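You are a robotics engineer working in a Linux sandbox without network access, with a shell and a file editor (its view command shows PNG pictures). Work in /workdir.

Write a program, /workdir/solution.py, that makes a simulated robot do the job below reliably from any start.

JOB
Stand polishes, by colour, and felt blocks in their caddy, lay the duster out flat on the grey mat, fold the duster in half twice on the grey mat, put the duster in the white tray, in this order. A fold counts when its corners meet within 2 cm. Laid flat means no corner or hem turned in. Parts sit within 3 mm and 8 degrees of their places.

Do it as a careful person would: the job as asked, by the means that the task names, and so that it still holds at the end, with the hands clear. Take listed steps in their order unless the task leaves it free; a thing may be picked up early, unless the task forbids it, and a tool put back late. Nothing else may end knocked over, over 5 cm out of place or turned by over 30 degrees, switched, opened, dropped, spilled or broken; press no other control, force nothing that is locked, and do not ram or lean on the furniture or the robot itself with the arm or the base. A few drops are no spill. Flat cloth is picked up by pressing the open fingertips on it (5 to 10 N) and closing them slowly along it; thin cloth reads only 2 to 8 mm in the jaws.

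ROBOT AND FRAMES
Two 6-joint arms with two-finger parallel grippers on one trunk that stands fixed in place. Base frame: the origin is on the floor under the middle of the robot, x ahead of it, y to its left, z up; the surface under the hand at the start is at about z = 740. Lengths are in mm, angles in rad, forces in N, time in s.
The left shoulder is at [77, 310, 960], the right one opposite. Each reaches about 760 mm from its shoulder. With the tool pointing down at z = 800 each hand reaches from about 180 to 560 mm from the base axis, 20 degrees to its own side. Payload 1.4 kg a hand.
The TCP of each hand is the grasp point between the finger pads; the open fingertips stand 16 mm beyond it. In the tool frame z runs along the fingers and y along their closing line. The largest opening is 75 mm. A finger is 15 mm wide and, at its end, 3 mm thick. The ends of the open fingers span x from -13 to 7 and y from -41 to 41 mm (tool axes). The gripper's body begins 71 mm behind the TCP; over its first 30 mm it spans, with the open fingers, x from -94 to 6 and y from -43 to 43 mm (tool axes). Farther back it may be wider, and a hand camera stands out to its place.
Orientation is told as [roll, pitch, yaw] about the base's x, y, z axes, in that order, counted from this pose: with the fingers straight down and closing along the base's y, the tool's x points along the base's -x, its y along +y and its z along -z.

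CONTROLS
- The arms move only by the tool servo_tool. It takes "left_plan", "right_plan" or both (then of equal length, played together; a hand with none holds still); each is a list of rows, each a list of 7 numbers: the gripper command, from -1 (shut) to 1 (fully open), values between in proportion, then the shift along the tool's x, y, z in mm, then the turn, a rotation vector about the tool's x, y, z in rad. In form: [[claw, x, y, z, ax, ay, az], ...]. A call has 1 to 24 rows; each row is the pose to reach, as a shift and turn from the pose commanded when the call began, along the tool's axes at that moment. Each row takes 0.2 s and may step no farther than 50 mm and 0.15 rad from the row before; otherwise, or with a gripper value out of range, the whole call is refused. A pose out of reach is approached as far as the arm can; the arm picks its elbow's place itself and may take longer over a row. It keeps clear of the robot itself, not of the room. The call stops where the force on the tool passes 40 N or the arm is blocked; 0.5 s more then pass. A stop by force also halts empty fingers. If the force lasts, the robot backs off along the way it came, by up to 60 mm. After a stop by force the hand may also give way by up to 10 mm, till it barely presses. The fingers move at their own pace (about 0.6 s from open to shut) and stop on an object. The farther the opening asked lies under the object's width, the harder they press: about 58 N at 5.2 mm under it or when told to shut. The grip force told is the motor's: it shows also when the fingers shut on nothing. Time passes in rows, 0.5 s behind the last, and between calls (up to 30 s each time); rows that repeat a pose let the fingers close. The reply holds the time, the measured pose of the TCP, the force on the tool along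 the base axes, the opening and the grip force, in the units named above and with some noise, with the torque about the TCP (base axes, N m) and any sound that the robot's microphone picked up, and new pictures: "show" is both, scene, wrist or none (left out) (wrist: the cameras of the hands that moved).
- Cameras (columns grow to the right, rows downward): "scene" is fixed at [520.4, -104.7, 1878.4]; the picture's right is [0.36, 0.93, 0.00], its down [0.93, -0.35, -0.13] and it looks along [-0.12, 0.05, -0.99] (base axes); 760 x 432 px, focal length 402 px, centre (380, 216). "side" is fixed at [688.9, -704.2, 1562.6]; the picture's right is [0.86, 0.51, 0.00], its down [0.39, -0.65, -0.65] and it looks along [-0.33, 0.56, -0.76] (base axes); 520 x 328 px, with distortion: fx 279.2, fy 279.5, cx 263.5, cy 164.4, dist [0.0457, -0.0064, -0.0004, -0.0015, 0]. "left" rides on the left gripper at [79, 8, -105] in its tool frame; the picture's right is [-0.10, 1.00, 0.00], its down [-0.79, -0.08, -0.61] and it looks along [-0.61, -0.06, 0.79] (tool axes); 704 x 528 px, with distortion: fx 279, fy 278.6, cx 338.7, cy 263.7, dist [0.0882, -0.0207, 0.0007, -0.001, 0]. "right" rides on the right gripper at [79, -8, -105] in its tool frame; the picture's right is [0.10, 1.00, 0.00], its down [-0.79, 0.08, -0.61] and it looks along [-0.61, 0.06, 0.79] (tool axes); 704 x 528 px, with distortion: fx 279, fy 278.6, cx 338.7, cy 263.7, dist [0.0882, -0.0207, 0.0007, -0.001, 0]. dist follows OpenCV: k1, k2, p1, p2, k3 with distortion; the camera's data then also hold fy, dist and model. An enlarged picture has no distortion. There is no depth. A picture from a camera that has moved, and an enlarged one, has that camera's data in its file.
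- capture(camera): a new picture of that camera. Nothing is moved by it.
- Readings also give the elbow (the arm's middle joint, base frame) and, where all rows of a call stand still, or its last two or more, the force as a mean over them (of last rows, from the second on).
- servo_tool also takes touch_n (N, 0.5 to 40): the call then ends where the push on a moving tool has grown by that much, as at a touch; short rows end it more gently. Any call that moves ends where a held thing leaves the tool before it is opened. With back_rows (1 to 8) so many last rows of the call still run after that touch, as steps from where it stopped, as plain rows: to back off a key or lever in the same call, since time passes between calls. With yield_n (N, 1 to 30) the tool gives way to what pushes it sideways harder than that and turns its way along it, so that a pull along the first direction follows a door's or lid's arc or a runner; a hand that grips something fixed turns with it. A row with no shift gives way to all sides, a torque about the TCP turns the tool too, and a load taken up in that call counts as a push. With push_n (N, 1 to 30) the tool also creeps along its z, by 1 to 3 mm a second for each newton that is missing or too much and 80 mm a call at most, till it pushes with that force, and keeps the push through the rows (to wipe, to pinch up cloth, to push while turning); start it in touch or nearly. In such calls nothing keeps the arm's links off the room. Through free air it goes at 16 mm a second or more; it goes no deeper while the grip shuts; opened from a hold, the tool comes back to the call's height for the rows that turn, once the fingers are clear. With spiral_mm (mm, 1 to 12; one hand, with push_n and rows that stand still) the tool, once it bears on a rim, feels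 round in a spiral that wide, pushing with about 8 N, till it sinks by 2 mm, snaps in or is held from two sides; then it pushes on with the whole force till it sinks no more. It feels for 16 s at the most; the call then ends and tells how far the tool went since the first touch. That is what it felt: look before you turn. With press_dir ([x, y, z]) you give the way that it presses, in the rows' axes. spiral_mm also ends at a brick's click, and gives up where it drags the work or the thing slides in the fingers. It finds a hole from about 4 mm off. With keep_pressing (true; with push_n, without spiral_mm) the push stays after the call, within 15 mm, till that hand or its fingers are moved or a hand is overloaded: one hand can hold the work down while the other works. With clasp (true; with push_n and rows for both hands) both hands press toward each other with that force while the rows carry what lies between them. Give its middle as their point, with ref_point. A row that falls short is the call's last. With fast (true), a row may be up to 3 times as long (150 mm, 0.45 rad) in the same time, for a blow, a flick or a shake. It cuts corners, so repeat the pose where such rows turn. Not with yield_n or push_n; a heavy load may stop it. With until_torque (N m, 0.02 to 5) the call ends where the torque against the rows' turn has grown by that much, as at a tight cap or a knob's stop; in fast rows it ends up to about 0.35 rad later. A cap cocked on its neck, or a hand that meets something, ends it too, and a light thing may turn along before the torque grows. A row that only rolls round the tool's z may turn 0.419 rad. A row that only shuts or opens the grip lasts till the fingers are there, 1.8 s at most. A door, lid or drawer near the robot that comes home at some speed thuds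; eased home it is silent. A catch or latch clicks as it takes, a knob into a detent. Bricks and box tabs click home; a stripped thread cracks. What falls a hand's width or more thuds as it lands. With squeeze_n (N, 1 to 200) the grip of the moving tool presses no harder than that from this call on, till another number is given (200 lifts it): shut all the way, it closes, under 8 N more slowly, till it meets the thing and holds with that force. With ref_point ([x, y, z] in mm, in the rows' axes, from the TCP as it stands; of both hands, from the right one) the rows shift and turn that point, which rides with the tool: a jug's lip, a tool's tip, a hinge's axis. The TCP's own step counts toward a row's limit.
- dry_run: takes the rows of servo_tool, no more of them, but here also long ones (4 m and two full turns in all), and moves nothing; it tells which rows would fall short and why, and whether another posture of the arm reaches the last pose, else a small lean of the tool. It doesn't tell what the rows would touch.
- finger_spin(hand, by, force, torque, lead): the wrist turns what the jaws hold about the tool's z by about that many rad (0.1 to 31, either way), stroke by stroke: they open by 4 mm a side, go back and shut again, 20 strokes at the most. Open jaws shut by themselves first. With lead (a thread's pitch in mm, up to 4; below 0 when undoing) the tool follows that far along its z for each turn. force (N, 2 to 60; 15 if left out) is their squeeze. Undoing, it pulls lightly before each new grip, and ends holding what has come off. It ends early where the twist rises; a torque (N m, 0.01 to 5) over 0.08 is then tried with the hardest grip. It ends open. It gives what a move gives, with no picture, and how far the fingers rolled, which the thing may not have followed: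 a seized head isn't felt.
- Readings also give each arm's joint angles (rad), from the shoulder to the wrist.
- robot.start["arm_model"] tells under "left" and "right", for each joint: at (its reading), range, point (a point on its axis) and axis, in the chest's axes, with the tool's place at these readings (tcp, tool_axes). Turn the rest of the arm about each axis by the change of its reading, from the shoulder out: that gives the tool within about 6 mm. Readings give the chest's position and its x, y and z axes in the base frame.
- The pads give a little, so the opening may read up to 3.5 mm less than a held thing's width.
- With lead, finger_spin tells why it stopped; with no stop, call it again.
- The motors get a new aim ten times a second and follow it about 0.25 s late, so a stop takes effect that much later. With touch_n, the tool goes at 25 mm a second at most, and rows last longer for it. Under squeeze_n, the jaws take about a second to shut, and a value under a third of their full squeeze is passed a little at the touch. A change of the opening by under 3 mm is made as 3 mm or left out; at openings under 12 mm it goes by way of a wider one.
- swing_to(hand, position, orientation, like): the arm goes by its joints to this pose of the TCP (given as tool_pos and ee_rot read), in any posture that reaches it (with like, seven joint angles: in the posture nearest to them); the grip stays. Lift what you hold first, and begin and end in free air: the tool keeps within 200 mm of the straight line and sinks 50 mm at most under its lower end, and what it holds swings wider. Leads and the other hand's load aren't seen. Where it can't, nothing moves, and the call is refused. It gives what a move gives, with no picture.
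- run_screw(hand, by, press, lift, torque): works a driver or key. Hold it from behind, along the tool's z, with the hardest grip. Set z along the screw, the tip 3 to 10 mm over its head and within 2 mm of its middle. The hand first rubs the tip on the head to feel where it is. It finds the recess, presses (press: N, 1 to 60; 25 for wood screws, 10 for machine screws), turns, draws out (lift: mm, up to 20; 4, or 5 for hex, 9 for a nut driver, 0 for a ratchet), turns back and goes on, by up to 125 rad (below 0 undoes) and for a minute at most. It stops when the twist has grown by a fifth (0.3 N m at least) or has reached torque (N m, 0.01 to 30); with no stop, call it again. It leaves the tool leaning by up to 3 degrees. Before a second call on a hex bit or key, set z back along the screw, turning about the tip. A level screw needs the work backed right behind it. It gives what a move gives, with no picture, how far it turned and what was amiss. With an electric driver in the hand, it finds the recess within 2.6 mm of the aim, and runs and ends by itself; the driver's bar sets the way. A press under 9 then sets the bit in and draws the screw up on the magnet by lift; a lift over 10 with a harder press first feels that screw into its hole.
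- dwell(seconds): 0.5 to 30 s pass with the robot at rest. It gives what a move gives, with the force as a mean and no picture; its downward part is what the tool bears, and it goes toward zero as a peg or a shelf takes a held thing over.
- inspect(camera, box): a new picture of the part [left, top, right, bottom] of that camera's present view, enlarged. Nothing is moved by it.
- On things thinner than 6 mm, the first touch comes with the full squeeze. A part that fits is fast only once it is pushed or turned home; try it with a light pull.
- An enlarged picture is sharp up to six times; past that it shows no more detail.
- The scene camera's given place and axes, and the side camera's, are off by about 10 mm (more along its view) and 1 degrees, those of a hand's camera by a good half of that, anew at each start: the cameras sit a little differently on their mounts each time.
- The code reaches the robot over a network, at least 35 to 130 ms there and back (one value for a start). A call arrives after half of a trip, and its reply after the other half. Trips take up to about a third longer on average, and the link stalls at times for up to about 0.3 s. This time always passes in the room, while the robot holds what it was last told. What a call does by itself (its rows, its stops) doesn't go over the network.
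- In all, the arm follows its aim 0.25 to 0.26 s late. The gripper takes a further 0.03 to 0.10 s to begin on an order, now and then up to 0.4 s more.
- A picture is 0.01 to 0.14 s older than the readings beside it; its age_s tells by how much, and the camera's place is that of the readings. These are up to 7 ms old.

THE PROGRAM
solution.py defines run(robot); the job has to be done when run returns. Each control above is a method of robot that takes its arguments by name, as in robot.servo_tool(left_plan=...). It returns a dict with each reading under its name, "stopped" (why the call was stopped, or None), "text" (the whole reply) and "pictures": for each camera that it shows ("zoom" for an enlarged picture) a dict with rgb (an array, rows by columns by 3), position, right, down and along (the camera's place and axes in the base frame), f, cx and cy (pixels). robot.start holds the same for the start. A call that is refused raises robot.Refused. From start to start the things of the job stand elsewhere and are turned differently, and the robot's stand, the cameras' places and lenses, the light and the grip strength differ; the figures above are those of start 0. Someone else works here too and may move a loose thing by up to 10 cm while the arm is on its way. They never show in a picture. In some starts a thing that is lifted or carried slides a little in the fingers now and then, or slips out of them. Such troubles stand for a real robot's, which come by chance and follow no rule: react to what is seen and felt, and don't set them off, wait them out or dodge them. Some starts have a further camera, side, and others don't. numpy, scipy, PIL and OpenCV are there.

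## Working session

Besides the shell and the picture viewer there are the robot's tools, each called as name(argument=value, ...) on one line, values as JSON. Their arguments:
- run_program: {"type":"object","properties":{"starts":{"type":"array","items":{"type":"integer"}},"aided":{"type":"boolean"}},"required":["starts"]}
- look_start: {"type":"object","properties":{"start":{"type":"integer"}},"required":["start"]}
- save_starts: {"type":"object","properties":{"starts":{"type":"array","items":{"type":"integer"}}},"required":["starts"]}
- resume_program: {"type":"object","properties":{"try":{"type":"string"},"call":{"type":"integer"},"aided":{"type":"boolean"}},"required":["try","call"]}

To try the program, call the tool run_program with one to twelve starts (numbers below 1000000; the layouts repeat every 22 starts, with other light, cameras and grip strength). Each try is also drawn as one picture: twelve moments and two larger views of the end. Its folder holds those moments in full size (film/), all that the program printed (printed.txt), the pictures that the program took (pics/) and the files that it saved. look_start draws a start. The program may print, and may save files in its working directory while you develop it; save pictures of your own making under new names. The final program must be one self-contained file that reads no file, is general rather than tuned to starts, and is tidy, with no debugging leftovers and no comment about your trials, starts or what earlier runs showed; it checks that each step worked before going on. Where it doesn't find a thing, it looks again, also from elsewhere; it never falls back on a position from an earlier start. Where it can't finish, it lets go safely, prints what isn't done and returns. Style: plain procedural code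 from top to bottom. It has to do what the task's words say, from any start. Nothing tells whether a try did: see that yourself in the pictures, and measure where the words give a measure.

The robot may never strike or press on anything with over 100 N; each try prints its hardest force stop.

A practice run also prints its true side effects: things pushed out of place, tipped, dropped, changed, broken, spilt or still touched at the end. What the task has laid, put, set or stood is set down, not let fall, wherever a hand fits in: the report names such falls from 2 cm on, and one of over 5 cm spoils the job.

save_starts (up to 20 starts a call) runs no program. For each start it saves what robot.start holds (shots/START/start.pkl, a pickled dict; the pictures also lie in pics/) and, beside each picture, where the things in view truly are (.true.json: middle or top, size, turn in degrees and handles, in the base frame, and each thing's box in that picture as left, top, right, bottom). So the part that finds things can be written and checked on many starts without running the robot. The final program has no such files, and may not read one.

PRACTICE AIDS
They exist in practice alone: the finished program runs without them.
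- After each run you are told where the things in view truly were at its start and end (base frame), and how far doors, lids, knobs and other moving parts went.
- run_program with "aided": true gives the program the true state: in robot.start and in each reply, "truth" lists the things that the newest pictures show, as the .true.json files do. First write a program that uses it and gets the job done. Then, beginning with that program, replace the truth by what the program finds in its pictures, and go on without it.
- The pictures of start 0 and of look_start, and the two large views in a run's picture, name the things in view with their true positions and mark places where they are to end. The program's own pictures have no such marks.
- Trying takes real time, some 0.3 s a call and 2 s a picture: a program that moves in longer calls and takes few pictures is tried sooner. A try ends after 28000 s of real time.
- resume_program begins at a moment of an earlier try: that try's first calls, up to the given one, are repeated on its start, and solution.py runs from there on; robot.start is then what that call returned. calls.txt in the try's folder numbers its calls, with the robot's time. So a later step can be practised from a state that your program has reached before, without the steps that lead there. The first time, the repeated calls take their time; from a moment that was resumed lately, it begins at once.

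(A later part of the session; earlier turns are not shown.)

View /workdir/runs/140_start414/film.png

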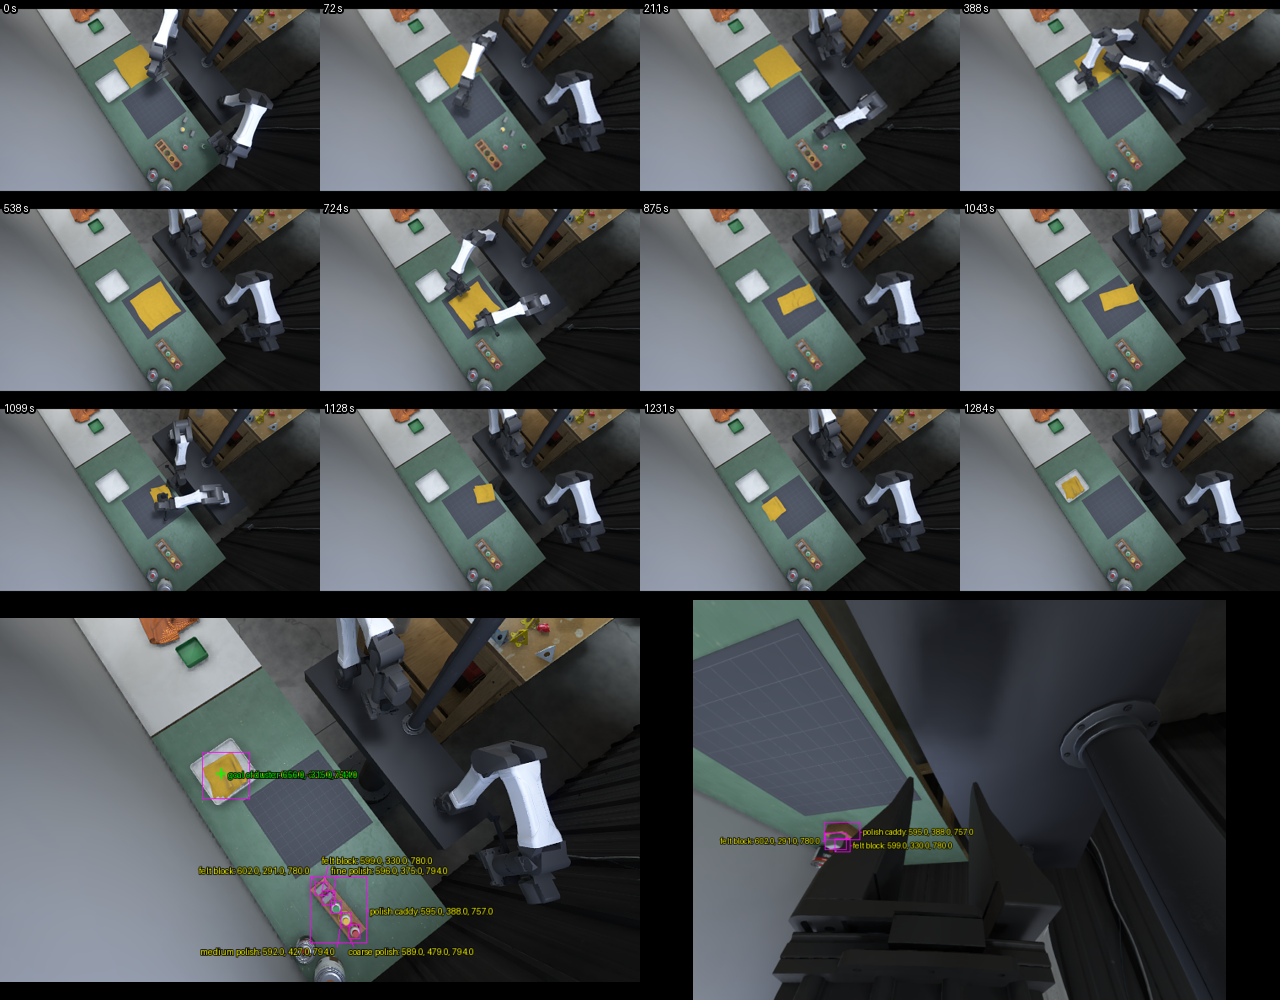

